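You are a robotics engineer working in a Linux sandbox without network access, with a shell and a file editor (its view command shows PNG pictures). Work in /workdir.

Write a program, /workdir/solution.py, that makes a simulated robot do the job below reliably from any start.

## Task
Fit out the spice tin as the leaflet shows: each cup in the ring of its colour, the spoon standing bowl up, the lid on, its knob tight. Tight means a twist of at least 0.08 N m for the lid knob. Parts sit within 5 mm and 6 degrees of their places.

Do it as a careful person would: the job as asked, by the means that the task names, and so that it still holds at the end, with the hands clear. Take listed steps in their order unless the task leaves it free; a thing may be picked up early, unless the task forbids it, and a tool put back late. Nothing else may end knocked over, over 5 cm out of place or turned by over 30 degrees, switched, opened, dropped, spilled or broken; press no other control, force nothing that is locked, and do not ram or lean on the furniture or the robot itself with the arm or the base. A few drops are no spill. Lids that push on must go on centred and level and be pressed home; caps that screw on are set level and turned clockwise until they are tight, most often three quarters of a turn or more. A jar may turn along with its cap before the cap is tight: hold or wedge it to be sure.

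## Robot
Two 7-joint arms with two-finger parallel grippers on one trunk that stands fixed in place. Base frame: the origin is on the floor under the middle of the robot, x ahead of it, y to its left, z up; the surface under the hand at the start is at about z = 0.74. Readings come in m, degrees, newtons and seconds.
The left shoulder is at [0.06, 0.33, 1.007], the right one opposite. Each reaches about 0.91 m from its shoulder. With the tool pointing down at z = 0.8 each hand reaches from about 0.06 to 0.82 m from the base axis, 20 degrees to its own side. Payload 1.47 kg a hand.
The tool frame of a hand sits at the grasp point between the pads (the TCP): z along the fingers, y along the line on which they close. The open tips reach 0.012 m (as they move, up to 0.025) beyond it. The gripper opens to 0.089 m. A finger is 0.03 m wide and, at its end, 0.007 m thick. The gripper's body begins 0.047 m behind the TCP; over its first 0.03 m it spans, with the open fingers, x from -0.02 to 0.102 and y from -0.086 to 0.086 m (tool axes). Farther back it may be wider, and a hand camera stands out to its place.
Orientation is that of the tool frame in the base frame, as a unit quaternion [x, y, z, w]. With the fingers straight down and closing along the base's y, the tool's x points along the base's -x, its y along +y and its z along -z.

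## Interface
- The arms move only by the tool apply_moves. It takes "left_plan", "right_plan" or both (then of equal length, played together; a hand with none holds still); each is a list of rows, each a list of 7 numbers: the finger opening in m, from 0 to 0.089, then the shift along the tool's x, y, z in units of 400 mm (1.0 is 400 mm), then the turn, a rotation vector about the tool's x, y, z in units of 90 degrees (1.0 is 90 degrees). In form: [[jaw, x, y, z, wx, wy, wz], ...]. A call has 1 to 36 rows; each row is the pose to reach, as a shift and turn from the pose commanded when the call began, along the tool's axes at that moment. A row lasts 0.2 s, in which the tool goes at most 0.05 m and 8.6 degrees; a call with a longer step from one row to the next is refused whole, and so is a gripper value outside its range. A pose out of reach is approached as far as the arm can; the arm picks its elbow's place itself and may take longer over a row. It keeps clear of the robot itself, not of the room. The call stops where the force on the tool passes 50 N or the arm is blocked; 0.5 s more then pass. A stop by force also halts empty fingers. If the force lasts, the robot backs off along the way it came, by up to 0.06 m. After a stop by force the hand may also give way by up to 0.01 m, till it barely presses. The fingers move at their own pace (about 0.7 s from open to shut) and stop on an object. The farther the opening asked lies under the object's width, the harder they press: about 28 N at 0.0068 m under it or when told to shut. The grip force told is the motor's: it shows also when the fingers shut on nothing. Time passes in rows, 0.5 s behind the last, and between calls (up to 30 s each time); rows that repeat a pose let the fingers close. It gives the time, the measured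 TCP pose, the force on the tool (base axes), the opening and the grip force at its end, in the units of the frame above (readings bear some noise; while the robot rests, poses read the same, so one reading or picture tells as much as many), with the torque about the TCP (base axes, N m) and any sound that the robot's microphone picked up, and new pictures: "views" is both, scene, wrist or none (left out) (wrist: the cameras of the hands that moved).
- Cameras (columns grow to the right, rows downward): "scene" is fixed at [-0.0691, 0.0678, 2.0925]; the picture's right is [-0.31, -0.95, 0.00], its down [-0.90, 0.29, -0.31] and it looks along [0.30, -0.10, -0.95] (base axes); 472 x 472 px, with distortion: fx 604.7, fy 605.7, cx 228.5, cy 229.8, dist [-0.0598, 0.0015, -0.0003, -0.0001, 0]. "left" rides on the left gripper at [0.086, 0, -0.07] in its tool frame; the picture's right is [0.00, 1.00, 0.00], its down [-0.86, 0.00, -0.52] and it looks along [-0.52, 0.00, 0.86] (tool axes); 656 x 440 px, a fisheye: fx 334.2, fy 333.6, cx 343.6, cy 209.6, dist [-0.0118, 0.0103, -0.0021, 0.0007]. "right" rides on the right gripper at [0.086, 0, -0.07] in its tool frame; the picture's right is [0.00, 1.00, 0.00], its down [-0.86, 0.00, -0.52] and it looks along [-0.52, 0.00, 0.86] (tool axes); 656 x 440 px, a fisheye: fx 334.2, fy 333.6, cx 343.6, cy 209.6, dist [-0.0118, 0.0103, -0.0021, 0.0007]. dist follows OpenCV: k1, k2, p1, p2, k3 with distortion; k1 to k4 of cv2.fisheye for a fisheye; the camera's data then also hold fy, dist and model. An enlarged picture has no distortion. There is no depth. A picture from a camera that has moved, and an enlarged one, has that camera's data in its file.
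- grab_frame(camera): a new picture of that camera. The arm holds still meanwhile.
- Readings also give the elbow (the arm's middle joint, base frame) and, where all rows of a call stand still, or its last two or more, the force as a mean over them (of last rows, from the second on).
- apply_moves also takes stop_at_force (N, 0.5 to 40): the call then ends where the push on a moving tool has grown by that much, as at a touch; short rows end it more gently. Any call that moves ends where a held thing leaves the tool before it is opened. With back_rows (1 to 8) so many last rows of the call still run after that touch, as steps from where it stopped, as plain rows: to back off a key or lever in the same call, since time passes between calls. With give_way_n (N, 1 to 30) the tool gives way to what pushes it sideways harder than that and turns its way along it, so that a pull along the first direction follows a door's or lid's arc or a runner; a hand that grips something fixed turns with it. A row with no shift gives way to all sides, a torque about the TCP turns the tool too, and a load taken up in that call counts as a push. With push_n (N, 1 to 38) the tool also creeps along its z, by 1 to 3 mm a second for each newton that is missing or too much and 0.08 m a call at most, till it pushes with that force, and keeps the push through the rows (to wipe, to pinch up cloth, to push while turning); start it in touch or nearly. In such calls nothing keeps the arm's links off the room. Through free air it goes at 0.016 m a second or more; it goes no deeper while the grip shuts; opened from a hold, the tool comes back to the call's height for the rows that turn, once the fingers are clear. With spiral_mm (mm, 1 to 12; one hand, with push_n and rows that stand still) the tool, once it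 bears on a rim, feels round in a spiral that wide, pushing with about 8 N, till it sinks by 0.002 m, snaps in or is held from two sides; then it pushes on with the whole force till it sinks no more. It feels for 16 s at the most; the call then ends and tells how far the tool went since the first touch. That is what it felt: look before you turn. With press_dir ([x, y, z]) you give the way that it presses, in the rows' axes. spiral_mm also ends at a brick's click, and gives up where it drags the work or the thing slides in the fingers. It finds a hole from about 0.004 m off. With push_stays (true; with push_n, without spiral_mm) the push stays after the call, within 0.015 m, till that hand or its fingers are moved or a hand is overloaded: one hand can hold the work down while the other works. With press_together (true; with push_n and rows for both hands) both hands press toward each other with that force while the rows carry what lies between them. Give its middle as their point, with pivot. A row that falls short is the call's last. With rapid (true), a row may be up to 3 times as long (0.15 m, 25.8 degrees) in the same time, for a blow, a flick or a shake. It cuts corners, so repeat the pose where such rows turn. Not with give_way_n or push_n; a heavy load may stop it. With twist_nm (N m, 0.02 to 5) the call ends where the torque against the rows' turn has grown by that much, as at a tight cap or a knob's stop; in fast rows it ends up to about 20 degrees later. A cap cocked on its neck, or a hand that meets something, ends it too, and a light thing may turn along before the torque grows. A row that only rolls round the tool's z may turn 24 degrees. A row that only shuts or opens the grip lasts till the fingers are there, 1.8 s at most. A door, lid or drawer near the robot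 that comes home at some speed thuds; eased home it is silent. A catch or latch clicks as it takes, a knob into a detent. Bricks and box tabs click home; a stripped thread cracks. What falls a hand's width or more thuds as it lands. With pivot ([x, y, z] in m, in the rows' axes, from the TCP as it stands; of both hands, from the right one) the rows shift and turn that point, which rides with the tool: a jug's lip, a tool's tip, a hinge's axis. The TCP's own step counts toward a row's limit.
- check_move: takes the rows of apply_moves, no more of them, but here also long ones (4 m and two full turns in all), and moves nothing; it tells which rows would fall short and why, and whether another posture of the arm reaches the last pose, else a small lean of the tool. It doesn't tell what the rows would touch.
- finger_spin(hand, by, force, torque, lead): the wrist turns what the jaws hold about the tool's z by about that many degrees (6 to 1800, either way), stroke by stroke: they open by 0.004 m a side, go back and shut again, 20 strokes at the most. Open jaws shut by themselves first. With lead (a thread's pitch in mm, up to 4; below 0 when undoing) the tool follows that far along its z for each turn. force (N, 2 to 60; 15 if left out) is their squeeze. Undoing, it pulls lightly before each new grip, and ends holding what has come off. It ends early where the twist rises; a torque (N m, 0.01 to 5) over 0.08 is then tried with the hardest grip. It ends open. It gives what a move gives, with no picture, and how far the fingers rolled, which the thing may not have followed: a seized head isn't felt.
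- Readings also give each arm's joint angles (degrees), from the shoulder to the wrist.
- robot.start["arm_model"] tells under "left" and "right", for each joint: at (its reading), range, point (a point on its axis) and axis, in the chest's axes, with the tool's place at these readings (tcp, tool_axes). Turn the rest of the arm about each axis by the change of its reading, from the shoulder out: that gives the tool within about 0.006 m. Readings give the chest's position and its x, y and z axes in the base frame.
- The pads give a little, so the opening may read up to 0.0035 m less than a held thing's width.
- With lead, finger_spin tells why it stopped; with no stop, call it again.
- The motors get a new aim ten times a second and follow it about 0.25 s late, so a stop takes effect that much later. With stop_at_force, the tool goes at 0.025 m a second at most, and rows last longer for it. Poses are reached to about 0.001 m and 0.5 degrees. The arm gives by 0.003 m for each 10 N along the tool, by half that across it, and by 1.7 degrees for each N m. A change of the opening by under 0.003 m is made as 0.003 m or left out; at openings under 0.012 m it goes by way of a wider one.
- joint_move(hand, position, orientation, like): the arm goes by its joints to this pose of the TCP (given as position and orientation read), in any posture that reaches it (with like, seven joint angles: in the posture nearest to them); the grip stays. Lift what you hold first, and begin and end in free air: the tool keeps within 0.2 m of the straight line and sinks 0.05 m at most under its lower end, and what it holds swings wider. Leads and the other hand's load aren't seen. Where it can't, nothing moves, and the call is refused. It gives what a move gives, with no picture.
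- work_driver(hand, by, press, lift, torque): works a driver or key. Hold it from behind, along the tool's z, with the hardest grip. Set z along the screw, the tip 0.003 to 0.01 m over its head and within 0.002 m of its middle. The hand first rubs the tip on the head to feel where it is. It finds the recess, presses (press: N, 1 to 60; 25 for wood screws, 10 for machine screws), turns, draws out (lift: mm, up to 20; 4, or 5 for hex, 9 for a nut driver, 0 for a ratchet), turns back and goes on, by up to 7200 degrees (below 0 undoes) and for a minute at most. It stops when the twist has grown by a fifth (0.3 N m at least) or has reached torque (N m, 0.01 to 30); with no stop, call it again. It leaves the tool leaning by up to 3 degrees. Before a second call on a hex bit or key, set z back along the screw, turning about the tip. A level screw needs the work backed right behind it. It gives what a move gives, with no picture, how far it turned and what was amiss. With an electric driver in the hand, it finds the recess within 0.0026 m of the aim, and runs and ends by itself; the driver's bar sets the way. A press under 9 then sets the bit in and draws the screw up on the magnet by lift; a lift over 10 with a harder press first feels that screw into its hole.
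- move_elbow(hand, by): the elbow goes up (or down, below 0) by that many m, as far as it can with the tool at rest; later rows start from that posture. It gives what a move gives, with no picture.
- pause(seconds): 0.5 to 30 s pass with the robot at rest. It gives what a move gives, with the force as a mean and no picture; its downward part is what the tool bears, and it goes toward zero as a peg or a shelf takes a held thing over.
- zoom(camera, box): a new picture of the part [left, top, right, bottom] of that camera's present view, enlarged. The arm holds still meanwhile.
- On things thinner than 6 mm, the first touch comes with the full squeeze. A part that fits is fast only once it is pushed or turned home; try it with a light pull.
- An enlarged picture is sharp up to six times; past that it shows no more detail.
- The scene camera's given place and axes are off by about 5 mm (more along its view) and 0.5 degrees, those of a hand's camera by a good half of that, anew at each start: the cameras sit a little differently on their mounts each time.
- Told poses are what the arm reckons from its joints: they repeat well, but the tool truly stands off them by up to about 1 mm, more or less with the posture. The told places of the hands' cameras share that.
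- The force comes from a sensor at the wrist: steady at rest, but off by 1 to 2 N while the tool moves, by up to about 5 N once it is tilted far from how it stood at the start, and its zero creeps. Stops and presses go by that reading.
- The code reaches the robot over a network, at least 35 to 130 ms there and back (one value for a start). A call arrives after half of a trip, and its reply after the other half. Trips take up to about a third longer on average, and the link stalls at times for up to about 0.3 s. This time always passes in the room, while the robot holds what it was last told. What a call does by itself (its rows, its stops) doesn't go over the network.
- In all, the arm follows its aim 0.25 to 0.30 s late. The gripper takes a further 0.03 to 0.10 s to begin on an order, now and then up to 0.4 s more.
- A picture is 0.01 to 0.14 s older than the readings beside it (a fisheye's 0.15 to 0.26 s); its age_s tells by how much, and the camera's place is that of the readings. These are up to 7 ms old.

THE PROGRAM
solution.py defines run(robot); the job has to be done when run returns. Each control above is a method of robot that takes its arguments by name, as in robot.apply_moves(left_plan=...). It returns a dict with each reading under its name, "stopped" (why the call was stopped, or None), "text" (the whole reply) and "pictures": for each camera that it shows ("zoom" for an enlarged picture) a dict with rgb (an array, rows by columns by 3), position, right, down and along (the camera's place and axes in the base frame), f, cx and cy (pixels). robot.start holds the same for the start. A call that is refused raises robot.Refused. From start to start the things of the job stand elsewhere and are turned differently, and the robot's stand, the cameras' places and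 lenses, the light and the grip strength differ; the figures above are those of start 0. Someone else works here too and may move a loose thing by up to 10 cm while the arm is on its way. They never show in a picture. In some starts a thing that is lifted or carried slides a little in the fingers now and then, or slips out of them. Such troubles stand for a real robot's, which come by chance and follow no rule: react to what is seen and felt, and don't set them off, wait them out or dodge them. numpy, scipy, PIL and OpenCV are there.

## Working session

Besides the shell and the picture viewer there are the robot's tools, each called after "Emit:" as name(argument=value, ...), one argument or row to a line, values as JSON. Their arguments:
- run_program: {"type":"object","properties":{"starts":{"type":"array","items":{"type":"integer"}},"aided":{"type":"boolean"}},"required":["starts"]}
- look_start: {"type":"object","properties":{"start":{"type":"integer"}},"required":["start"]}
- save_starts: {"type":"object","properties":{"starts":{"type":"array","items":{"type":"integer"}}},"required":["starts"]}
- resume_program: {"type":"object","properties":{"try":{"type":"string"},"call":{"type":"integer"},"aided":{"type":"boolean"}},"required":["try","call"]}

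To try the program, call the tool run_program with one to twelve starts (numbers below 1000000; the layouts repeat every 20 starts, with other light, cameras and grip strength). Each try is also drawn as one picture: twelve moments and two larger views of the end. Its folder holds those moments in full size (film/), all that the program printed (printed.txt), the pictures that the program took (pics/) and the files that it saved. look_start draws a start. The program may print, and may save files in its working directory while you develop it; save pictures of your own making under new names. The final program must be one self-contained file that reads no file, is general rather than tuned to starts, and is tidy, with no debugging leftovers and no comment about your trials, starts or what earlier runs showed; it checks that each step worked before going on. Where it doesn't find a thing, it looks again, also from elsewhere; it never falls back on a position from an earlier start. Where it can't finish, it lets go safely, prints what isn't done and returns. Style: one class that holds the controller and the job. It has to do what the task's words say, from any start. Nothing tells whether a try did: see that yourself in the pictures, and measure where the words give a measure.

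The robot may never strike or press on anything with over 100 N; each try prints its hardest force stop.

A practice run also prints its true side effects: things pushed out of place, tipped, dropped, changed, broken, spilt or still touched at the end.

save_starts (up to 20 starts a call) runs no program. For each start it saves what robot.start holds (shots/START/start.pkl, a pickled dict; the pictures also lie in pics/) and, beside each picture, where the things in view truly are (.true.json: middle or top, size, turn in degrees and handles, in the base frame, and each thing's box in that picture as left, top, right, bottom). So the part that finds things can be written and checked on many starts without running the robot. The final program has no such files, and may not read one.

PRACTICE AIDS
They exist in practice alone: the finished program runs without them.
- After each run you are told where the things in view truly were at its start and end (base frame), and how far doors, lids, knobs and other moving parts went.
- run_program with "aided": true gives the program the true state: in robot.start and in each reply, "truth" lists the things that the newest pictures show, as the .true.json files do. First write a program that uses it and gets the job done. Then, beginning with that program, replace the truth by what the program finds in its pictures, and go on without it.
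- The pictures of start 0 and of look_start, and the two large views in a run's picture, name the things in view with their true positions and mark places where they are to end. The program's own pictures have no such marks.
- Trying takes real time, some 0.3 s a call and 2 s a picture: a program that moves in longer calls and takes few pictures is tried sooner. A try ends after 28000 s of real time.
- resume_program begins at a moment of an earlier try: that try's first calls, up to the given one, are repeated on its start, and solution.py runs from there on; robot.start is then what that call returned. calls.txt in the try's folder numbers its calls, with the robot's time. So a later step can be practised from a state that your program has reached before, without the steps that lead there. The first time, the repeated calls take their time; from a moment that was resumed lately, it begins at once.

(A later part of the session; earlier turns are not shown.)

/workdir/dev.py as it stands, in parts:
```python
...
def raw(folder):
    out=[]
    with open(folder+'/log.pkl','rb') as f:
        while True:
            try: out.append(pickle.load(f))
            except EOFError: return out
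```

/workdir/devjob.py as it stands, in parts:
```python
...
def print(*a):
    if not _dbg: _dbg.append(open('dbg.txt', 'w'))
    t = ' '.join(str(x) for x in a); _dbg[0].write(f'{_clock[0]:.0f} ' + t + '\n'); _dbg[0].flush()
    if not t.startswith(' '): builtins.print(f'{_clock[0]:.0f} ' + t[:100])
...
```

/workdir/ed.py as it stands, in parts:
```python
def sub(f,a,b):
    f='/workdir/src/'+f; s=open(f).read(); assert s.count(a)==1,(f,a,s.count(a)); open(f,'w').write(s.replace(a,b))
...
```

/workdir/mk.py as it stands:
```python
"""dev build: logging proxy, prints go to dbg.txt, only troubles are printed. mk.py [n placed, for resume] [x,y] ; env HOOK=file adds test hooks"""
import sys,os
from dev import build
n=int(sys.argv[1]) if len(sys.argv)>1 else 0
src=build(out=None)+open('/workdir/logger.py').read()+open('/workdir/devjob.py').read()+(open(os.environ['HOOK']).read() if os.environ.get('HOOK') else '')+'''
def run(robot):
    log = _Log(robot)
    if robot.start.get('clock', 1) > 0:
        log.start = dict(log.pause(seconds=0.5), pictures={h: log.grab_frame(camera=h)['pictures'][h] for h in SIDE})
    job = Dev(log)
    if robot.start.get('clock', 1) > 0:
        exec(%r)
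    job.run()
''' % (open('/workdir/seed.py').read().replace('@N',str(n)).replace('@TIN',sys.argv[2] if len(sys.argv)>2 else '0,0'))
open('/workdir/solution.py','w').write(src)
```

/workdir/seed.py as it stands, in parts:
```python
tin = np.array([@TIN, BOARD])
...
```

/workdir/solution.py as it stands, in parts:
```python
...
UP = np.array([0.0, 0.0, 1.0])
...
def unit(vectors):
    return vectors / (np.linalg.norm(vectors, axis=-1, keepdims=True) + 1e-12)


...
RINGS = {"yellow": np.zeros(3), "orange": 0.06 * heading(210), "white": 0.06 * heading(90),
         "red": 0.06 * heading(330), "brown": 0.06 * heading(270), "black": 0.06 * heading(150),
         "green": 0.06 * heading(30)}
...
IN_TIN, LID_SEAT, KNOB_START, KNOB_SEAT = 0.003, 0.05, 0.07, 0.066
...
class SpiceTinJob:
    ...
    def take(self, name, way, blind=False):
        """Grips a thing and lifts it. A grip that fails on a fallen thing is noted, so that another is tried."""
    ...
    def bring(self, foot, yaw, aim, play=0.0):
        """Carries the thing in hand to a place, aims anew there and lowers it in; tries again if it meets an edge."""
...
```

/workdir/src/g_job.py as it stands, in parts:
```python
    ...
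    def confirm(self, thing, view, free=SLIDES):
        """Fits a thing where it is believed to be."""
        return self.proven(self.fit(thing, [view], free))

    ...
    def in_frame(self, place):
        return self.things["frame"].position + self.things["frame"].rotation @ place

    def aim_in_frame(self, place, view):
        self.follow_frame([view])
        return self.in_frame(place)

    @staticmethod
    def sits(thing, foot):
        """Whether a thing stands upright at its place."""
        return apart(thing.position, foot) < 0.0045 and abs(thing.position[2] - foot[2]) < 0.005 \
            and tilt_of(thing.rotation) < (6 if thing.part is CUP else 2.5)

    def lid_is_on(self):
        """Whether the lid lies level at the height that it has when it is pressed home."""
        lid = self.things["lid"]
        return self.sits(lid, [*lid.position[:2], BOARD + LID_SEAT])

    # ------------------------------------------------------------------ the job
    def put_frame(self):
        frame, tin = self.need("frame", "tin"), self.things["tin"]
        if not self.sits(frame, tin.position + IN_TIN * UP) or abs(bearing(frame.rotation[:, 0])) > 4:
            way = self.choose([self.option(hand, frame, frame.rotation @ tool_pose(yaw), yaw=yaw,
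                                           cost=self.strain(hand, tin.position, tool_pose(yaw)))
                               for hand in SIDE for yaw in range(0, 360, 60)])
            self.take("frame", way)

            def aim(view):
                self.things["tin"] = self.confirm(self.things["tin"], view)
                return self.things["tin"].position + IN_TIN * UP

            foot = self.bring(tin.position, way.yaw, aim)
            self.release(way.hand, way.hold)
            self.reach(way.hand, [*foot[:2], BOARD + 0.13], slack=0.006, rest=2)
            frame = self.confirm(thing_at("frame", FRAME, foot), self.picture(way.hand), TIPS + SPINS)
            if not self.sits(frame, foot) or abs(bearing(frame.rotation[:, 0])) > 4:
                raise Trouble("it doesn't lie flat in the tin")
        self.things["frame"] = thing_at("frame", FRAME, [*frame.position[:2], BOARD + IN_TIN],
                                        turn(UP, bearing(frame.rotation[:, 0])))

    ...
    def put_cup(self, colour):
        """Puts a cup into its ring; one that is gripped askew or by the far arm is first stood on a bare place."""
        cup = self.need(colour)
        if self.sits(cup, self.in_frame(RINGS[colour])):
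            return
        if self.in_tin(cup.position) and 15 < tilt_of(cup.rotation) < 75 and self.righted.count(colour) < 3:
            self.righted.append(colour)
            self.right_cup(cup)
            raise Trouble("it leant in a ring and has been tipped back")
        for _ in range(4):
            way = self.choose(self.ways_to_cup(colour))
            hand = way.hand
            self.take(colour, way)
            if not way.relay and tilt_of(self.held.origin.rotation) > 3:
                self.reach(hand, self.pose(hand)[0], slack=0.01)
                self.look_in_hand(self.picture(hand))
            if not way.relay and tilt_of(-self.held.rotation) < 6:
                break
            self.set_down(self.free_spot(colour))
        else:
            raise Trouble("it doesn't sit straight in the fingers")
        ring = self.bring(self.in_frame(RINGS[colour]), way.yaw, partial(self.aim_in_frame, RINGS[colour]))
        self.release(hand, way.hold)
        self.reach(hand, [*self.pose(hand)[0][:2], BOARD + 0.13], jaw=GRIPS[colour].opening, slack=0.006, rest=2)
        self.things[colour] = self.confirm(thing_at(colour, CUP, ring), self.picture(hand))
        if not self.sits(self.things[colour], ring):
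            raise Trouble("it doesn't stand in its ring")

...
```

```bash
cd /workdir && cat ed.py | head -30; python3 - <<'EOF'
from ed import *
sub('g_job.py','''        return self.in_frame(place)

''','''        return self.in_frame(place)

    def aim_in_tin(self, place, view):
        self.things["tin"] = self.confirm(self.things["tin"], view)
        return self.things["tin"].position + IN_TIN * UP + place

    def aim_at_ring(self, colour, view):
        """A ring's middle, shifted a little toward its due place, so that the cups keep the loose frame centred."""
        ring = self.aim_in_frame(RINGS[colour], view)
        off = self.aim_in_tin(RINGS[colour], view) - ring
        return ring + unit(off) * min(np.linalg.norm(off), 0.0015)

''')
sub('g_job.py','''            self.take("frame", way)

            def aim(view):
                self.things["tin"] = self.confirm(self.things["tin"], view)
                return self.things["tin"].position + IN_TIN * UP

            foot = self.bring(tin.position, way.yaw, aim)
''','''            self.take("frame", way)
            foot = self.bring(tin.position, way.yaw, partial(self.aim_in_tin, np.zeros(3)))
''')
sub('g_job.py','way.yaw, partial(self.aim_in_frame, RINGS[colour]))','way.yaw, partial(self.aim_at_ring, colour))')
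EOF
sed -n 92,120p src/g_job.py; python3 mk.py; tail -5 solution.py
```

```text
def sub(f,a,b):
    f='/workdir/src/'+f; s=open(f).read(); assert s.count(a)==1,(f,a,s.count(a)); open(f,'w').write(s.replace(a,b))
def func(f,name,new):
    """replace a method"""
    import re
    f='/workdir/src/'+f; s=open(f).read()
    m=re.search(r'^    def '+name+r'\(.*?(?=^    def |^    @|^    # ---|^\S|\Z)',s,re.S|re.M); assert m,name
    tail=m.group(0)[len(m.group(0).rstrip('\n')):]
    open(f,'w').write(s[:m.start()]+(new.strip('\n')+tail if new.strip() else '')+s[m.end():])
        return frame

    def in_frame(self, place):
        return self.things["frame"].position + self.things["frame"].rotation @ place

    def aim_in_frame(self, place, view):
        self.follow_frame([view])
        return self.in_frame(place)

    def aim_in_tin(self, place, view):
        self.things["tin"] = self.confirm(self.things["tin"], view)
        return self.things["tin"].position + IN_TIN * UP + place

    def aim_at_ring(self, colour, view):
        """A ring's middle, shifted a little toward its due place, so that the cups keep the loose frame centred."""
        ring = self.aim_in_frame(RINGS[colour], view)
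        off = self.aim_in_tin(RINGS[colour], view) - ring
        return ring + unit(off) * min(np.linalg.norm(off), 0.0015)

    @staticmethod
    def sits(thing, foot):
        """Whether a thing stands upright at its place."""
        return apart(thing.position, foot) < 0.0045 and abs(thing.position[2] - foot[2]) < 0.005 \
            and tilt_of(thing.rotation) < (6 if thing.part is CUP else 2.5)

    def lid_is_on(self):
        """Whether the lid lies level at the height that it has when it is pressed home."""
        lid = self.things["lid"]
        return self.sits(lid, [*lid.position[:2], BOARD + LID_SEAT])
        log.start = dict(log.pause(seconds=0.5), pictures={h: log.grab_frame(camera=h)['pictures'][h] for h in SIDE})
    job = Dev(log)
    if robot.start.get('clock', 1) > 0:
        exec('tin = np.array([0,0, BOARD])\njob.placed = ["frame", *RINGS, "spoon", "lid"][:0]\njob.things["tin"] = thing_at("tin", TIN, tin)\nfor name in job.placed:\n    job.things[name] = (thing_at(name, FRAME, tin + IN_TIN * UP) if name == "frame" else thing_at(name, LID, tin + LID_SEAT * UP) if name == "lid"\n                        else thing_at(name, SPOON, tin + IN_TIN * UP + SOCKET) if name == "spoon" else thing_at(name, CUP, tin + IN_TIN * UP + RINGS[name]))\njob.board = Delaunay(tin[:2] + [[0, .24], [0, -.245], [-.162, -.264], [-.162, .264]])\n')
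    job.run()
```

Emit:
run_program(
  starts=[424,425,426,427,428,429,430,431,432,433,434,435],
  aided=true,
)

```text
start 424: the program ran to its end; ended at 537 s after 325 calls; force stops 0; side effects: none; picture: runs/050_start424/film.png
truly, at the start (base frame, m): cup frame middle [0.456, 0.23, 0.757], turned -90.0 degrees; turmeric cup middle [0.257, -0.191, 0.771], turned -124.0 degrees; chilli cup middle [0.294, 0.078, 0.771], turned -90.0 degrees; cardamom cup middle [0.256, -0.293, 0.771], turned -146.0 degrees; salt cup middle [0.242, 0.327, 0.769], turned -56.0 degrees; peppercorn cup middle [0.294, -0.01, 0.771], turned -90.0 degrees; masala cup middle [0.273, 0.163, 0.771], turned 57.0 degrees; clove cup middle [0.294, -0.098, 0.771], turned -90.0 degrees; spice spoon middle [0.361, -0.135, 0.777], turned -90.0 degrees; spice tin lid middle [0.456, -0.255, 0.763], turned -90.0 degrees; lid knob middle [0.361, 0.118, 0.763], turned -90.0 degrees; yellow napkin middle [0.576, 0.515, 0.756], its own corners [[0.616, 0.55, 0.741], [0.66, 0.447, 0.75], [0.582, 0.386, 0.741], [0.443, 0.623, 0.741]], 34% lying open; spice tin middle [0.456, -0.01, 0.78], turned -90.0 degrees; spice tin leaflet middle [0.755, -0.029, 0.873], turned -87.0 degrees; spice board middle [0.406, -0.01, 0.751], turned -90.0 degrees
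truly, at the end (base frame, m): cup frame middle [0.456, -0.009, 0.76], turned -90.0 degrees; turmeric cup middle [0.456, -0.01, 0.774], turned -154.0 degrees; chilli cup middle [0.508, -0.039, 0.774], turned -75.0 degrees; cardamom cup middle [0.509, 0.021, 0.774], turned -146.0 degrees; salt cup middle [0.457, 0.051, 0.774], turned -143.0 degrees; peppercorn cup middle [0.404, 0.02, 0.774], turned -90.0 degrees; masala cup middle [0.405, -0.039, 0.774], turned 27.0 degrees; clove cup middle [0.457, -0.068, 0.774], turned -105.0 degrees; spice spoon middle [0.418, -0.075, 0.78], turned -90.0 degrees; spice tin lid middle [0.458, -0.009, 0.813], turned -88.0 degrees; lid knob middle [0.458, -0.009, 0.829], turned 107.0 degrees; yellow napkin middle [0.576, 0.515, 0.756], its own corners [[0.616, 0.55, 0.741], [0.66, 0.447, 0.75], [0.582, 0.386, 0.741], [0.443, 0.623, 0.741]], 34% lying open
174 set down white [0.33  0.225 0.749]
537 The spice tin is fitted out.

start 425: the program ran to its end; ended at 471 s after 282 calls; force stops 0; side effects: none; picture: runs/050_start425/film.png
truly, at the start (base frame, m): cup frame middle [0.456, 0.08, 0.757], turned -90.0 degrees; turmeric cup middle [0.277, -0.41, 0.771], turned 151.0 degrees; chilli cup middle [0.241, -0.042, 0.769], turned 22.0 degrees; cardamom cup middle [0.313, -0.508, 0.771], turned -103.0 degrees; salt cup middle [0.303, 0.189, 0.771], turned -28.0 degrees; peppercorn cup middle [0.294, -0.16, 0.771], turned -90.0 degrees; masala cup middle [0.292, 0.072, 0.771], turned 71.0 degrees; clove cup middle [0.272, -0.321, 0.771], turned -63.0 degrees; spice spoon middle [0.361, -0.285, 0.777], turned -90.0 degrees; spice tin lid middle [0.456, -0.405, 0.763], turned -90.0 degrees; lid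 knob middle [0.317, -0.021, 0.763], turned 0.0 degrees; spice tin middle [0.456, -0.16, 0.78], turned -90.0 degrees; spice board middle [0.406, -0.16, 0.751], turned -90.0 degrees; spice tin leaflet middle [0.693, -0.181, 0.873], turned -85.0 degrees
truly, at the end (base frame, m): cup frame middle [0.457, -0.16, 0.76], turned -91.0 degrees; turmeric cup middle [0.457, -0.16, 0.774], turned 151.0 degrees; chilli cup middle [0.508, -0.189, 0.774], turned 79.0 degrees; cardamom cup middle [0.509, -0.131, 0.774], turned -103.0 degrees; salt cup middle [0.457, -0.099, 0.774], turned -29.0 degrees; peppercorn cup middle [0.406, -0.129, 0.774], turned -91.0 degrees; masala cup middle [0.405, -0.19, 0.774], turned 72.0 degrees; clove cup middle [0.457, -0.219, 0.774], turned -64.0 degrees; spice spoon middle [0.417, -0.225, 0.78], turned -90.0 degrees; spice tin lid middle [0.458, -0.159, 0.813], turned -86.0 degrees; lid knob middle [0.458, -0.159, 0.829], turned -167.0 degrees; yellow napkin middle [0.576, 0.365, 0.756], its own corners [[0.616, 0.4, 0.741], [0.66, 0.297, 0.75], [0.582, 0.236, 0.741], [0.443, 0.473, 0.741]], 34% lying open
471 The spice tin is fitted out.

start 426: the program ran to its end; ended at 610 s after 354 calls; force stops 0; side effects: none; picture: runs/050_start426/film.png
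truly, at the start (base frame, m): cup frame middle [0.456, 0.23, 0.757], turned -90.0 degrees; turmeric cup middle [0.294, -0.186, 0.771], turned -90.0 degrees; chilli cup middle [0.294, 0.078, 0.771], turned -90.0 degrees; cardamom cup middle [0.314, -0.298, 0.771], turned 88.0 degrees; salt cup middle [0.306, 0.241, 0.771], turned 77.0 degrees; peppercorn cup middle [0.282, -0.019, 0.771], turned -123.0 degrees; masala cup middle [0.294, 0.166, 0.771], turned -90.0 degrees; clove cup middle [0.294, -0.098, 0.771], turned -90.0 degrees; spice spoon middle [0.361, -0.135, 0.777], turned -90.0 degrees; spice tin lid middle [0.456, -0.255, 0.763], turned -90.0 degrees; lid knob middle [0.286, 0.311, 0.763], turned -18.0 degrees; spice tin middle [0.456, -0.01, 0.78], turned -90.0 degrees; spice board middle [0.406, -0.01, 0.751], turned -90.0 degrees; spice tin leaflet middle [0.719, -0.056, 0.873], turned -89.0 degrees
truly, at the end (base frame, m): cup frame middle [0.457, -0.01, 0.76], turned -90.0 degrees; turmeric cup middle [0.457, -0.01, 0.774], turned -96.0 degrees; chilli cup middle [0.508, -0.039, 0.774], turned -90.0 degrees; cardamom cup middle [0.51, 0.02, 0.774], turned 78.0 degrees; salt cup middle [0.456, 0.051, 0.774], turned 75.0 degrees; peppercorn cup middle [0.404, 0.021, 0.774], turned -107.0 degrees; masala cup middle [0.405, -0.04, 0.774], turned -105.0 degrees; clove cup middle [0.456, -0.069, 0.774], turned -105.0 degrees; spice spoon middle [0.418, -0.076, 0.78], turned -90.0 degrees; spice tin lid middle [0.458, -0.01, 0.813], turned -89.0 degrees; lid knob middle [0.458, -0.01, 0.829], turned 152.0 degrees; yellow napkin middle [0.576, 0.515, 0.756], its own corners [[0.617, 0.55, 0.741], [0.66, 0.447, 0.75], [0.583, 0.386, 0.741], [0.444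, 0.622, 0.741]], 34% lying open
98 Step 'yellow': yellow is not where it should be.
319 Step 'green': the right arm was stopped: stopped in row 2 (right hand): the held thing left the tool
610 The spice tin is fitted out.

start 427: the program ran to its end; ended at 544 s after 323 calls; force stops 0; side effects: none; picture: runs/050_start427/film.png
truly, at the start (base frame, m): cup frame middle [0.578, 0.157, 0.757], turned 87.0 degrees; turmeric cup middle [0.414, -0.329, 0.771], turned 122.0 degrees; chilli cup middle [0.444, -0.022, 0.771], turned -90.0 degrees; cardamom cup middle [0.439, -0.443, 0.771], turned 105.0 degrees; salt cup middle [0.417, 0.191, 0.771], turned 140.0 degrees; peppercorn cup middle [0.409, -0.112, 0.771], turned 162.0 degrees; masala cup middle [0.425, 0.071, 0.771], turned -11.0 degrees; clove cup middle [0.406, -0.208, 0.771], turned -149.0 degrees; spice spoon middle [0.511, -0.235, 0.777], turned -90.0 degrees; spice tin lid middle [0.606, -0.355, 0.763], turned -90.0 degrees; lid knob middle [0.511, 0.018, 0.763], turned -90.0 degrees; spice board middle [0.556, -0.11, 0.751], turned -90.0 degrees; spice tin middle [0.606, -0.11, 0.78], turned -90.0 degrees
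truly, at the end (base frame, m): cup frame middle [0.607, -0.109, 0.76], turned -90.0 degrees; turmeric cup middle [0.606, -0.109, 0.774], turned 122.0 degrees; chilli cup middle [0.658, -0.138, 0.774], turned -60.0 degrees; cardamom cup middle [0.66, -0.078, 0.774], turned 105.0 degrees; salt cup middle [0.607, -0.048, 0.774], turned 140.0 degrees; peppercorn cup middle [0.556, -0.08, 0.774], turned 163.0 degrees; masala cup middle [0.554, -0.139, 0.774], turned -13.0 degrees; clove cup middle [0.607, -0.169, 0.774], turned -146.0 degrees; spice spoon middle [0.57, -0.175, 0.78], turned -90.0 degrees; spice tin lid middle [0.608, -0.109, 0.813], turned -89.0 degrees; lid knob middle [0.608, -0.109, 0.829], turned 103.0 degrees
221 Step 'brown': the right arm was stopped: stopped in row 4 (right hand): the held thing left the tool
544 The spice tin is fitted out.

start 428: the program ran to its end; ended at 536 s after 314 calls; force stops 0; side effects: none; picture: runs/050_start428/film.png
truly, at the start (base frame, m): cup frame middle [0.506, 0.23, 0.757], turned -90.0 degrees; turmeric cup middle [0.314, -0.19, 0.771], turned 178.0 degrees; chilli cup middle [0.344, 0.078, 0.771], turned -90.0 degrees; cardamom cup middle [0.365, -0.257, 0.771], turned -178.0 degrees; salt cup middle [0.357, 0.279, 0.771], turned 35.0 degrees; peppercorn cup middle [0.344, -0.01, 0.771], turned -90.0 degrees; masala cup middle [0.313, 0.157, 0.771], turned 107.0 degrees; clove cup middle [0.325, -0.109, 0.771], turned 126.0 degrees; spice spoon middle [0.411, -0.135, 0.777], turned -90.0 degrees; spice tin lid middle [0.506, -0.255, 0.763], turned -90.0 degrees; lid knob middle [0.411, 0.118, 0.763], turned -90.0 degrees; spice tin middle [0.506, -0.01, 0.78], turned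 -90.0 degrees; spice board middle [0.456, -0.01, 0.751], turned -90.0 degrees; yellow napkin middle [0.626, 0.515, 0.756], its own corners [[0.667, 0.55, 0.741], [0.71, 0.447, 0.75], [0.633, 0.386, 0.741], [0.494, 0.622, 0.741]], 34% lying open; spice tin leaflet middle [0.761, 0.116, 0.873], turned -97.0 degrees
truly, at the end (base frame, m): cup frame middle [0.507, -0.01, 0.76], turned -90.0 degrees; turmeric cup middle [0.507, -0.01, 0.774], turned 178.0 degrees; chilli cup middle [0.559, -0.04, 0.774], turned -45.0 degrees; cardamom cup middle [0.559, 0.02, 0.774], turned -178.0 degrees; salt cup middle [0.506, 0.051, 0.774], turned 35.0 degrees; peppercorn cup middle [0.455, 0.02, 0.774], turned -90.0 degrees; masala cup middle [0.454, -0.04, 0.774], turned 152.0 degrees; clove cup middle [0.507, -0.07, 0.774], turned 126.0 degrees; spice spoon middle [0.469, -0.076, 0.78], turned -90.0 degrees; spice tin lid middle [0.507, -0.011, 0.813], turned -88.0 degrees; lid knob middle [0.507, -0.011, 0.829], turned 54.0 degrees; yellow napkin middle [0.626, 0.515, 0.756], its own corners [[0.667, 0.55, 0.741], [0.71, 0.447, 0.75], [0.633, 0.386, 0.741], [0.494, 0.622, 0.741]], 34% lying open
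184 Step 'red': red is not where it should be.
536 The spice tin is fitted out.

start 429: the program ran to its end; ended at 542 s after 318 calls; force stops 0; side effects: none; picture: runs/050_start429/film.png
truly, at the start (base frame, m): cup frame middle [0.506, 0.23, 0.757], turned -90.0 degrees; turmeric cup middle [0.344, -0.186, 0.771], turned -90.0 degrees; chilli cup middle [0.338, 0.063, 0.771], turned 93.0 degrees; cardamom cup middle [0.329, -0.309, 0.771], turned -180.0 degrees; salt cup middle [0.374, 0.264, 0.771], turned 73.0 degrees; peppercorn cup middle [0.347, -0.024, 0.771], turned -102.0 degrees; masala cup middle [0.291, 0.231, 0.769], turned 7.0 degrees; clove cup middle [0.344, -0.098, 0.771], turned -90.0 degrees; spice spoon middle [0.411, -0.135, 0.777], turned -90.0 degrees; spice tin lid middle [0.506, -0.255, 0.763], turned -90.0 degrees; lid knob middle [0.411, 0.118, 0.763], turned -90.0 degrees; spice tin middle [0.506, -0.01, 0.78], turned -90.0 degrees; spice board middle [0.456, -0.01, 0.751], turned -90.0 degrees; yellow napkin middle [0.626, 0.515, 0.756], its own corners [[0.667, 0.55, 0.741], [0.71, 0.447, 0.75], [0.633, 0.386, 0.741], [0.494, 0.622, 0.741]], 34% lying open; spice tin leaflet middle [0.758, 0.036, 0.873], turned -99.0 degrees
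truly, at the end (base frame, m): cup frame middle [0.506, -0.009, 0.76], turned -90.0 degrees; turmeric cup middle [0.506, -0.01, 0.774], turned -90.0 degrees; chilli cup middle [0.558, -0.039, 0.774], turned 90.0 degrees; cardamom cup middle [0.559, 0.021, 0.774], turned -179.0 degrees; salt cup middle [0.506, 0.05, 0.774], turned 73.0 degrees; peppercorn cup middle [0.454, 0.021, 0.774], turned -102.0 degrees; masala cup middle [0.455, -0.04, 0.774], turned -38.0 degrees; clove cup middle [0.506, -0.068, 0.774], turned -105.0 degrees; spice spoon middle [0.468, -0.076, 0.78], turned -90.0 degrees; spice tin lid middle [0.508, -0.01, 0.813], turned -89.0 degrees; lid knob middle [0.508, -0.01, 0.829], turned 61.0 degrees; yellow napkin middle [0.626, 0.515, 0.756], its own corners [[0.667, 0.55, 0.741], [0.71, 0.447, 0.75], [0.633, 0.386, 0.741], [0.494, 0.622, 0.741]], 34% lying open
196 Step 'red': red is not where it should be.
542 The spice tin is fitted out.

start 430: the program ran to its end; ended at 496 s after 282 calls; force stops 0; side effects: none; picture: runs/050_start430/film.png
truly, at the start (base frame, m): cup frame middle [0.555, 0.154, 0.757], turned 92.0 degrees; turmeric cup middle [0.37, -0.297, 0.771], turned -91.0 degrees; chilli cup middle [0.365, -0.026, 0.771], turned -92.0 degrees; cardamom cup middle [0.385, -0.394, 0.771], turned 31.0 degrees; salt cup middle [0.393, 0.168, 0.771], turned 31.0 degrees; peppercorn cup middle [0.394, -0.11, 0.771], turned -90.0 degrees; masala cup middle [0.357, 0.059, 0.771], turned -15.0 degrees; clove cup middle [0.394, -0.198, 0.771], turned -90.0 degrees; spice spoon middle [0.461, -0.235, 0.777], turned -90.0 degrees; spice tin lid middle [0.556, -0.355, 0.763], turned -90.0 degrees;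 lid knob middle [0.461, 0.018, 0.763], turned -90.0 degrees; spice tin middle [0.556, -0.11, 0.78], turned -90.0 degrees; spice board middle [0.506, -0.11, 0.751], turned -90.0 degrees; yellow napkin middle [0.676, 0.415, 0.756], its own corners [[0.716, 0.45, 0.741], [0.76, 0.347, 0.75], [0.682, 0.286, 0.741], [0.543, 0.523, 0.741]], 34% lying open
truly, at the end (base frame, m): cup frame middle [0.558, -0.11, 0.76], turned -90.0 degrees; turmeric cup middle [0.557, -0.109, 0.774], turned -90.0 degrees; chilli cup middle [0.609, -0.14, 0.774], turned -93.0 degrees; cardamom cup middle [0.61, -0.08, 0.774], turned 31.0 degrees; salt cup middle [0.557, -0.05, 0.774], turned 31.0 degrees; peppercorn cup middle [0.506, -0.081, 0.774], turned -90.0 degrees; masala cup middle [0.505, -0.14, 0.774], turned -45.0 degrees; clove cup middle [0.557, -0.169, 0.774], turned -105.0 degrees; spice spoon middle [0.52, -0.176, 0.78], turned -90.0 degrees; spice tin lid middle [0.558, -0.11, 0.813], turned -88.0 degrees; lid knob middle [0.558, -0.11, 0.829], turned 108.0 degrees
496 The spice tin is fitted out.

start 431: the program ran to its end; ended at 1017 s after 549 calls; force stops 0; side effects: none; picture: runs/050_start431/film.png
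truly, at the start (base frame, m): cup frame middle [0.556, 0.18, 0.757], turned -90.0 degrees; turmeric cup middle [0.394, -0.236, 0.771], turned -90.0 degrees; chilli cup middle [0.352, 0.074, 0.771], turned -104.0 degrees; cardamom cup middle [0.411, -0.338, 0.771], turned 116.0 degrees; salt cup middle [0.393, 0.275, 0.771], turned -15.0 degrees; peppercorn cup middle [0.364, -0.048, 0.771], turned -60.0 degrees; masala cup middle [0.432, 0.183, 0.771], turned 96.0 degrees; clove cup middle [0.362, -0.155, 0.771], turned 46.0 degrees; spice spoon middle [0.461, -0.185, 0.777], turned -90.0 degrees; spice tin lid middle [0.556, -0.305, 0.763], turned -90.0 degrees; lid knob middle [0.461, 0.068, 0.763], turned -90.0 degrees; spice tin middle [0.556, -0.06, 0.78], turned -90.0 degrees; spice board middle [0.506, -0.06, 0.751], turned -90.0 degrees; spice tin leaflet middle [0.847, -0.117, 0.873], turned -81.0 degrees
truly, at the end (base frame, m): cup frame middle [0.557, -0.06, 0.76], turned -90.0 degrees; turmeric cup middle [0.557, -0.06, 0.774], turned -90.0 degrees; chilli cup middle [0.609, -0.089, 0.774], turned -105.0 degrees; cardamom cup middle [0.609, -0.029, 0.774], turned 115.0 degrees; salt cup middle [0.557, 0.0, 0.774], turned -14.0 degrees; peppercorn cup middle [0.505, -0.03, 0.774], turned -60.0 degrees; masala cup middle [0.504, -0.089, 0.774], turned 97.0 degrees; clove cup middle [0.557, -0.12, 0.774], turned 45.0 degrees; spice tin lid middle [0.557, -0.06, 0.813], turned -85.0 degrees; lid knob middle [0.557, -0.06, 0.829], turned 143.0 degrees
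301 Step 'spoon': it has slipped out of the fingers.
356 Step 'spoon': spoon is not found.
435 Step 'spoon': it doesn't stand upright in its socket.
499 Step 'spoon': the fingers met something.
560 Step 'spoon': the fingers met something.
668 Step 'knob': it has slipped out of the fingers.
668 Step 'knob': the right arm was stopped: stopped in row 1 (right hand): the held thing left the tool;
745 Step 'knob': the right arm was stopped: stopped in row 8 (right hand): the held thing left the tool;
851 set down knob [0.5   0.09  0.749]
1017 The spice tin is fitted out.

start 432: the program ran to its end; ended at 568 s after 328 calls; force stops 0; side effects: none; picture: runs/050_start432/film.png
truly, at the start (base frame, m): cup frame middle [0.606, 0.23, 0.757], turned -90.0 degrees; turmeric cup middle [0.39, -0.213, 0.769], turned -68.0 degrees; chilli cup middle [0.428, 0.101, 0.771], turned -6.0 degrees; cardamom cup middle [0.42, -0.322, 0.771], turned -38.0 degrees; salt cup middle [0.43, 0.331, 0.771], turned 162.0 degrees; peppercorn cup middle [0.452, 0.018, 0.771], turned 27.0 degrees; masala cup middle [0.444, 0.166, 0.771], turned -90.0 degrees; clove cup middle [0.444, -0.098, 0.771], turned -90.0 degrees; spice spoon middle [0.511, -0.135, 0.777], turned -90.0 degrees; spice tin lid middle [0.606, -0.255, 0.763], turned -90.0 degrees; lid knob middle [0.511, 0.118, 0.763], turned -90.0 degrees; spice board middle [0.556, -0.01, 0.751], turned -90.0 degrees; spice tin middle [0.606, -0.01, 0.78], turned -90.0 degrees
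truly, at the end (base frame, m): cup frame middle [0.607, -0.01, 0.76], turned -90.0 degrees; turmeric cup middle [0.607, -0.011, 0.774], turned -71.0 degrees; chilli cup middle [0.659, -0.041, 0.774], turned -7.0 degrees; cardamom cup middle [0.658, 0.021, 0.774], turned -39.0 degrees; salt cup middle [0.607, 0.05, 0.774], turned 165.0 degrees; peppercorn cup middle [0.554, 0.02, 0.774], turned 26.0 degrees; masala cup middle [0.554, -0.041, 0.774], turned -115.0 degrees; clove cup middle [0.607, -0.071, 0.774], turned -105.0 degrees; spice spoon middle [0.569, -0.077, 0.78], turned -90.0 degrees; spice tin lid middle [0.608, -0.011, 0.813], turned -90.0 degrees; lid knob middle [0.608, -0.011, 0.829], turned 65.0 degrees
171 Step 'white': the left arm was stopped: stopped in row 4 (left hand): the held thing left the tool; 
568 The spice tin is fitted out.

start 433: the program ran to its end; ended at 548 s after 330 calls; force stops 0; side effects: none; picture: runs/050_start433/film.png
truly, at the start (base frame, m): cup frame middle [0.556, 0.28, 0.757], turned -90.0 degrees; turmeric cup middle [0.394, -0.136, 0.771], turned -90.0 degrees; chilli cup middle [0.394, 0.128, 0.771], turned -90.0 degrees; cardamom cup middle [0.373, -0.219, 0.771], turned 147.0 degrees; salt cup middle [0.373, 0.33, 0.771], turned -18.0 degrees; peppercorn cup middle [0.394, 0.04, 0.771], turned -90.0 degrees; masala cup middle [0.382, 0.242, 0.771], turned -156.0 degrees; clove cup middle [0.394, -0.048, 0.771], turned -90.0 degrees; spice spoon middle [0.461, -0.085, 0.777], turned -90.0 degrees; spice tin lid middle [0.552, -0.234, 0.763], turned -94.0 degrees; lid knob middle [0.461, 0.168, 0.763], turned -90.0 degrees; spice tin middle [0.556, 0.04, 0.78], turned -90.0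 degrees; spice board middle [0.506, 0.04, 0.751], turned -90.0 degrees; spice tin leaflet middle [0.827, 0.02, 0.873], turned -76.0 degrees
truly, at the end (base frame, m): cup frame middle [0.558, 0.04, 0.76], turned -90.0 degrees; turmeric cup middle [0.557, 0.04, 0.774], turned -90.0 degrees; chilli cup middle [0.609, 0.01, 0.774], turned -60.0 degrees; cardamom cup middle [0.611, 0.07, 0.774], turned 147.0 degrees; salt cup middle [0.557, 0.1, 0.774], turned -17.0 degrees; peppercorn cup middle [0.505, 0.07, 0.774], turned -90.0 degrees; masala cup middle [0.505, 0.01, 0.774], turned -157.0 degrees; clove cup middle [0.557, -0.019, 0.774], turned -105.0 degrees; spice spoon middle [0.519, -0.025, 0.78], turned -90.0 degrees; spice tin lid middle [0.557, 0.039, 0.813], turned -91.0 degrees; lid knob middle [0.557, 0.039, 0.829], turned 63.0 degrees
234 Step 'black': it has slipped out of the fingers.
234 Step 'black': the left arm was stopped: stopped in row 1 (left hand): the held thing left the tool; 
548 The spice tin is fitted out.

start 434: the program ran to its end; ended at 557 s after 323 calls; force stops 0; side effects: none; picture: runs/050_start434/film.png
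truly, at the start (base frame, m): cup frame middle [0.556, 0.18, 0.757], turned -90.0 degrees; turmeric cup middle [0.383, -0.402, 0.771], turned -102.0 degrees; chilli cup middle [0.361, 0.198, 0.771], turned -83.0 degrees; cardamom cup middle [0.394, -0.324, 0.771], turned -90.0 degrees; salt cup middle [0.39, 0.281, 0.771], turned -149.0 degrees; peppercorn cup middle [0.394, -0.06, 0.771], turned -90.0 degrees; masala cup middle [0.363, 0.125, 0.771], turned 24.0 degrees; clove cup middle [0.379, -0.221, 0.771], turned 86.0 degrees; spice spoon middle [0.461, -0.185, 0.777], turned -90.0 degrees; spice tin lid middle [0.556, -0.305, 0.763], turned -90.0 degrees; lid knob middle [0.461, 0.068, 0.763], turned -90.0 degrees; spice board middle [0.506, -0.06, 0.751], turned -90.0 degrees; spice tin middle [0.556, -0.06, 0.78], turned -90.0 degrees
truly, at the end (base frame, m): cup frame middle [0.557, -0.059, 0.76], turned -90.0 degrees; turmeric cup middle [0.557, -0.06, 0.774], turned -103.0 degrees; chilli cup middle [0.609, -0.09, 0.774], turned -83.0 degrees; cardamom cup middle [0.61, -0.03, 0.774], turned -85.0 degrees; salt cup middle [0.557, 0.001, 0.774], turned -150.0 degrees; peppercorn cup middle [0.506, -0.029, 0.774], turned -90.0 degrees; masala cup middle [0.504, -0.089, 0.774], turned 17.0 degrees; clove cup middle [0.557, -0.119, 0.774], turned 87.0 degrees; spice spoon middle [0.519, -0.125, 0.78], turned -90.0 degrees; spice tin lid middle [0.558, -0.059, 0.813], turned -88.0 degrees; lid knob middle [0.558, -0.059, 0.829], turned 112.0 degrees
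135 Step 'orange': the right arm was stopped: stopped in row 2 (right hand): the held thing left the too
557 The spice tin is fitted out.

start 435: the program ran to its end; ended at 554 s after 343 calls; force stops 0; side effects: none; picture: runs/050_start435/film.png
truly, at the start (base frame, m): cup frame middle [0.506, 0.13, 0.757], turned -90.0 degrees; turmeric cup middle [0.344, -0.286, 0.771], turned -90.0 degrees; chilli cup middle [0.327, -0.033, 0.771], turned 52.0 degrees; cardamom cup middle [0.29, -0.379, 0.768], turned 25.0 degrees; salt cup middle [0.306, 0.208, 0.771], turned 171.0 degrees; peppercorn cup middle [0.344, -0.11, 0.771], turned -90.0 degrees; masala cup middle [0.292, 0.068, 0.769], turned 102.0 degrees; clove cup middle [0.326, -0.192, 0.771], turned 42.0 degrees; spice spoon middle [0.411, -0.235, 0.777], turned -90.0 degrees; spice tin lid middle [0.506, -0.355, 0.763], turned -90.0 degrees; lid knob middle [0.375, 0.08, 0.763], turned 110.0 degrees; spice tin middle [0.506, -0.11, 0.78], turned -90.0 degrees; spice board middle [0.456, -0.11, 0.751], turned -90.0 degrees; yellow napkin middle [0.626, 0.415, 0.756], its own corners [[0.666, 0.45, 0.741], [0.71, 0.347, 0.75], [0.632, 0.286, 0.741], [0.493, 0.523, 0.741]], 34% lying open
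truly, at the end (base frame, m): cup frame middle [0.506, -0.11, 0.76], turned -91.0 degrees; turmeric cup middle [0.506, -0.11, 0.774], turned -141.0 degrees; chilli cup middle [0.559, -0.141, 0.774], turned 67.0 degrees; cardamom cup middle [0.56, -0.08, 0.774], turned -82.0 degrees; salt cup middle [0.507, -0.05, 0.774], turned 171.0 degrees; peppercorn cup middle [0.455, -0.079, 0.774], turned -90.0 degrees; masala cup middle [0.454, -0.139, 0.774], turned 105.0 degrees; clove cup middle [0.507, -0.171, 0.774], turned 42.0 degrees; spice spoon middle [0.467, -0.176, 0.78], turned -90.0 degrees; spice tin lid middle [0.508, -0.11, 0.813], turned -89.0 degrees; lid knob middle [0.508, -0.11, 0.829], turned -60.0 degrees; yellow napkin middle [0.626, 0.415, 0.756], its own corners [[0.666, 0.45, 0.741], [0.71, 0.347, 0.75], [0.632, 0.286, 0.741], [0.493, 0.523, 0.741]], 34% lying open
100 Step 'yellow': yellow is not where it should be.
313 set down green [ 0.33  -0.215  0.749]
554 The spice tin is fitted out.
```

```bash
cd /workdir; python3 t47.py 050; grep -v "   fit\|   hand" runs/050_start431/dbg.txt | awk '$1>270' | cut -c1-260; cat > t51.py <<'EOF'
from dev import *
last=None
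for n,k,o in raw(sys.argv[1]):
    if isinstance(o,dict):
        for t in o.get('truth',[]):
            if sys.argv[2] in t['name']:
                e=(t['centre'],t['tilt'],t['yaw'])
                if e!=last: print(round(o.get('clock',-1)),e)
                last=e
EOF
python3 t51.py runs/050_start431 spoon
```

```text
424 worst peppercorn cup 1.4 frame 1.0 cups-in-frame 1.4 tilt 0 yaw 0 F 17 tight [['1425', '0.15']]
425 worst spice spoon 2.0 frame 1.0 cups-in-frame 2.0 tilt 0 yaw -1 F 17 tight [['1425', '0.51']]
426 worst cardamom cup 2.0 frame 1.0 cups-in-frame 1.4 tilt 0 yaw 0 F 16 tight [['1421', '0.48']]
427 worst cardamom cup 1.4 frame 0.0 cups-in-frame 1.4 tilt 0 yaw 0 F 18 tight [['1424', '0.15']]
428 worst salt cup 1.4 frame 0.0 cups-in-frame 1.4 tilt 0 yaw 0 F 16 tight [['1426', '0.16']]
429 worst spice tin lid 2.0 frame 1.0 cups-in-frame 1.4 tilt 0 yaw 0 F 17 tight [['1422', '0.16']]
430 worst peppercorn cup 1.4 frame 1.0 cups-in-frame 1.4 tilt 0 yaw 0 F 15 tight [['1424', '0.15']]
431 worst chilli cup 1.4 frame 1.0 cups-in-frame 1.4 tilt 0 yaw 0 F 17 tight [['1427', '0.15']]
432 worst spice tin lid 2.2 frame 1.0 cups-in-frame 1.4 tilt 0 yaw 0 F 16 tight [['1420', '0.15']]
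433 worst cardamom cup 2.0 frame 1.0 cups-in-frame 1.4 tilt 0 yaw 0 F 17 tight [['1425', '0.25']]
434 worst cardamom cup 1.4 frame 0.0 cups-in-frame 1.4 tilt 0 yaw 0 F 16 tight [['1420', '0.42']]
435 worst spice spoon 2.3 frame 1.4 cups-in-frame 2.3 tilt 0 yaw -1 F 17 tight [['1420', '0.24']]
281    lower green -0.0002 [0.0, -0.1, -0.2]
285    way right 0.0 -90 
288    spoon_in [ 0.5185 -0.126   0.752 ] None
291    spoon_in [ 0.4615 -0.1855  0.749 ] ('spoon [ 0.4615 -0.1849  0.749 ] tilt 0.3 s 0.58/2.92', array([ 0. , -0.3]))
301 Step 'spoon': it has slipped out of the fingers.
338    survey tin [ 0.5558 -0.06    0.749 ] tilt 0.0 s 0.66/3.22; frame [ 0.5561 -0.0598  0.752 ] tilt 0.0 s -1.00/-1.00; green [ 0.6081 -0.0299  0.752 ] tilt 0.0 s 0.82/0.37; black [ 0.5042 -0.0297  0.752 ] tilt 0.0 s 0.68/0.44; red [ 0.608  -0.0899  0.752 ] 
338    way right 0.0 -90 
354    spoon_in [ 0.5184 -0.1262  0.752 ] None
356    spoon_in [ 0.461  -0.1856  0.749 ] None
356 Step 'spoon': spoon is not found.
394    survey tin [ 0.5556 -0.0599  0.749 ] tilt 0.0 s 0.70/4.83; frame [ 0.5556 -0.0595  0.752 ] tilt 0.0 s -1.00/-1.00; green [ 0.6076 -0.0297  0.752 ] tilt 0.0 s 0.82/0.37; black [ 0.5037 -0.0294  0.752 ] tilt 0.0 s 0.68/0.44; red [ 0.6075 -0.0897  0.752 ] 
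394    way right 0.0 -90 
410    spoon_in [ 0.5186 -0.1261  0.752 ] None
413    spoon_in [ 0.4613 -0.1854  0.749 ] ('spoon [ 0.461  -0.1857  0.749 ] tilt 3.7 s 0.44/2.88', array([0.6, 3.7]))
430    lower spoon -0.0038 [-0.4, -0.8, -0.3]
435    spoon_in [ 0.5183 -0.1263  0.752 ] ('spoon [ 0.5189 -0.1251  0.752 ] tilt 5.5 s 0.72/3.00', array([-0.2, -5.5]))
435 Step 'spoon': it doesn't stand upright in its socket.
475    survey tin [ 0.5557 -0.0601  0.749 ] tilt 0.0 s 0.67/4.00; frame [ 0.5562 -0.0598  0.752 ] tilt 0.0 s -1.00/-1.00; green [ 0.6082 -0.0299  0.752 ] tilt 0.0 s 0.82/0.37; black [ 0.5043 -0.0297  0.752 ] tilt 0.0 s 0.68/0.44; red [ 0.6081 -0.0899  0.752 ] 
475    way right 0.0 -90 
490    spoon_in [ 0.5187 -0.1266  0.752 ] ('spoon [ 0.5188 -0.1257  0.752 ] tilt 5.1 s 0.73/3.00', array([-0.2, -5.1]))
493    spoon_in [ 0.461  -0.1856  0.749 ] None
499 Step 'spoon': the fingers met something.
535    survey tin [ 0.5556 -0.0605  0.749 ] tilt 0.0 s 0.64/4.63; frame [ 0.5558 -0.06    0.752 ] tilt 0.0 s -1.00/-1.00; green [ 0.6078 -0.03    0.752 ] tilt 0.0 s 0.82/0.37; black [ 0.5039 -0.0299  0.752 ] tilt 0.0 s 0.68/0.44; red [ 0.6078 -0.09    0.752 ] 
535    way right 0.0 -90 
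552    spoon_in [ 0.5191 -0.1263  0.752 ] ('spoon [ 0.5192 -0.1253  0.752 ] tilt 5.2 s 0.73/3.00', array([-0.3, -5.2]))
555    spoon_in [ 0.4612 -0.1855  0.749 ] None
560 Step 'spoon': the fingers met something.
600    survey tin [ 0.5556 -0.0597  0.749 ] tilt 0.0 s 0.69/3.22; frame [ 0.5559 -0.0596  0.752 ] tilt 0.0 s -1.00/-1.00; green [ 0.6079 -0.0297  0.752 ] tilt 0.0 s 0.82/0.37; black [ 0.504  -0.0295  0.752 ] tilt 0.0 s 0.68/0.44; red [ 0.6078 -0.0897  0.752 ] 
600    way right 0.0 -90 
616    spoon_in [ 0.5185 -0.1265  0.752 ] ('spoon [ 0.5186 -0.1261  0.752 ] tilt 4.3 s 0.72/3.00', array([-0.2, -4.3]))
618    spoon_in [ 0.4611 -0.1855  0.749 ] None
618    way right 0.2 -255 
647    lower lid 0.0003 [-0.5, -0.8, -0.2]
653    way right 0.5 -240 
668 Step 'knob': it has slipped out of the fingers.
668 Step 'knob': the right arm was stopped: stopped in row 1 (right hand): the held thing left the tool; the commanded pose is now the measured one.
708    survey tin [ 0.5569 -0.0602  0.749 ] tilt 0.0 s -1.00/-1.00; frame [ 0.5564 -0.06    0.752 ] tilt 0.0 s -1.00/-1.00; green [ 0.6084 -0.0302  0.752 ] tilt 0.0 s 0.82/0.37; black [ 0.5045 -0.0299  0.752 ] tilt 0.0 s 0.68/0.44; red [ 0.6082 -0.0902  0.752 
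708    way right 0.5 -240 
745 Step 'knob': the right arm was stopped: stopped in row 8 (right hand): the held thing left the tool; the commanded pose is now the measured one.
809    survey tin [ 0.5571 -0.06    0.749 ] tilt 0.0 s -1.00/-1.00; frame [ 0.5564 -0.06    0.752 ] tilt 0.0 s -1.00/-1.00; green [ 0.6084 -0.0302  0.752 ] tilt 0.0 s 0.82/0.37; black [ 0.5045 -0.0299  0.752 ] tilt 0.0 s 0.68/0.44; red [ 0.6082 -0.0902  0.752 
809    way right 8.3 -61 
851 set down knob [0.5   0.09  0.749]
851    way right 0.7 -195 
864    lower knob -0.0004 [-0.6, -0.6, 0.3]
877    way right 1.2 -240 
904    lower knob -0.0006 [-0.6, -0.4, 0.8]
1007    tight 1427 0.15
1017 The spice tin is fitted out.
0 ([0.461, -0.185, 0.777], 0, -90.0)
298 ([0.461, -0.185, 0.777], 1, -90.0)
300 ([0.462, -0.185, 0.802], 0, -90.0)
301 ([0.461, -0.184, 0.777], 2, -104.0)
302 ([0.461, -0.185, 0.777], 0, -104.0)
420 ([0.461, -0.185, 0.778], 1, -90.0)
421 ([0.461, -0.185, 0.803], 1, -90.0)
422 ([0.461, -0.186, 0.858], 1, -90.0)
425 ([0.518, -0.126, 0.857], 4, -90.0)
426 ([0.518, -0.127, 0.857], 4, -90.0)
430 ([0.518, -0.128, 0.785], 5, -90.0)
431 ([0.519, -0.128, 0.78], 5, -91.0)
912 ([0.519, -0.128, 0.78], 4, -91.0)
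957 ([0.519, -0.127, 0.78], 4, -91.0)
969 ([0.518, -0.127, 0.78], 4, -91.0)
976 ([0.518, -0.127, 0.78], 3, -91.0)
996 ([0.519, -0.126, 0.78], 0, -91.0)
```

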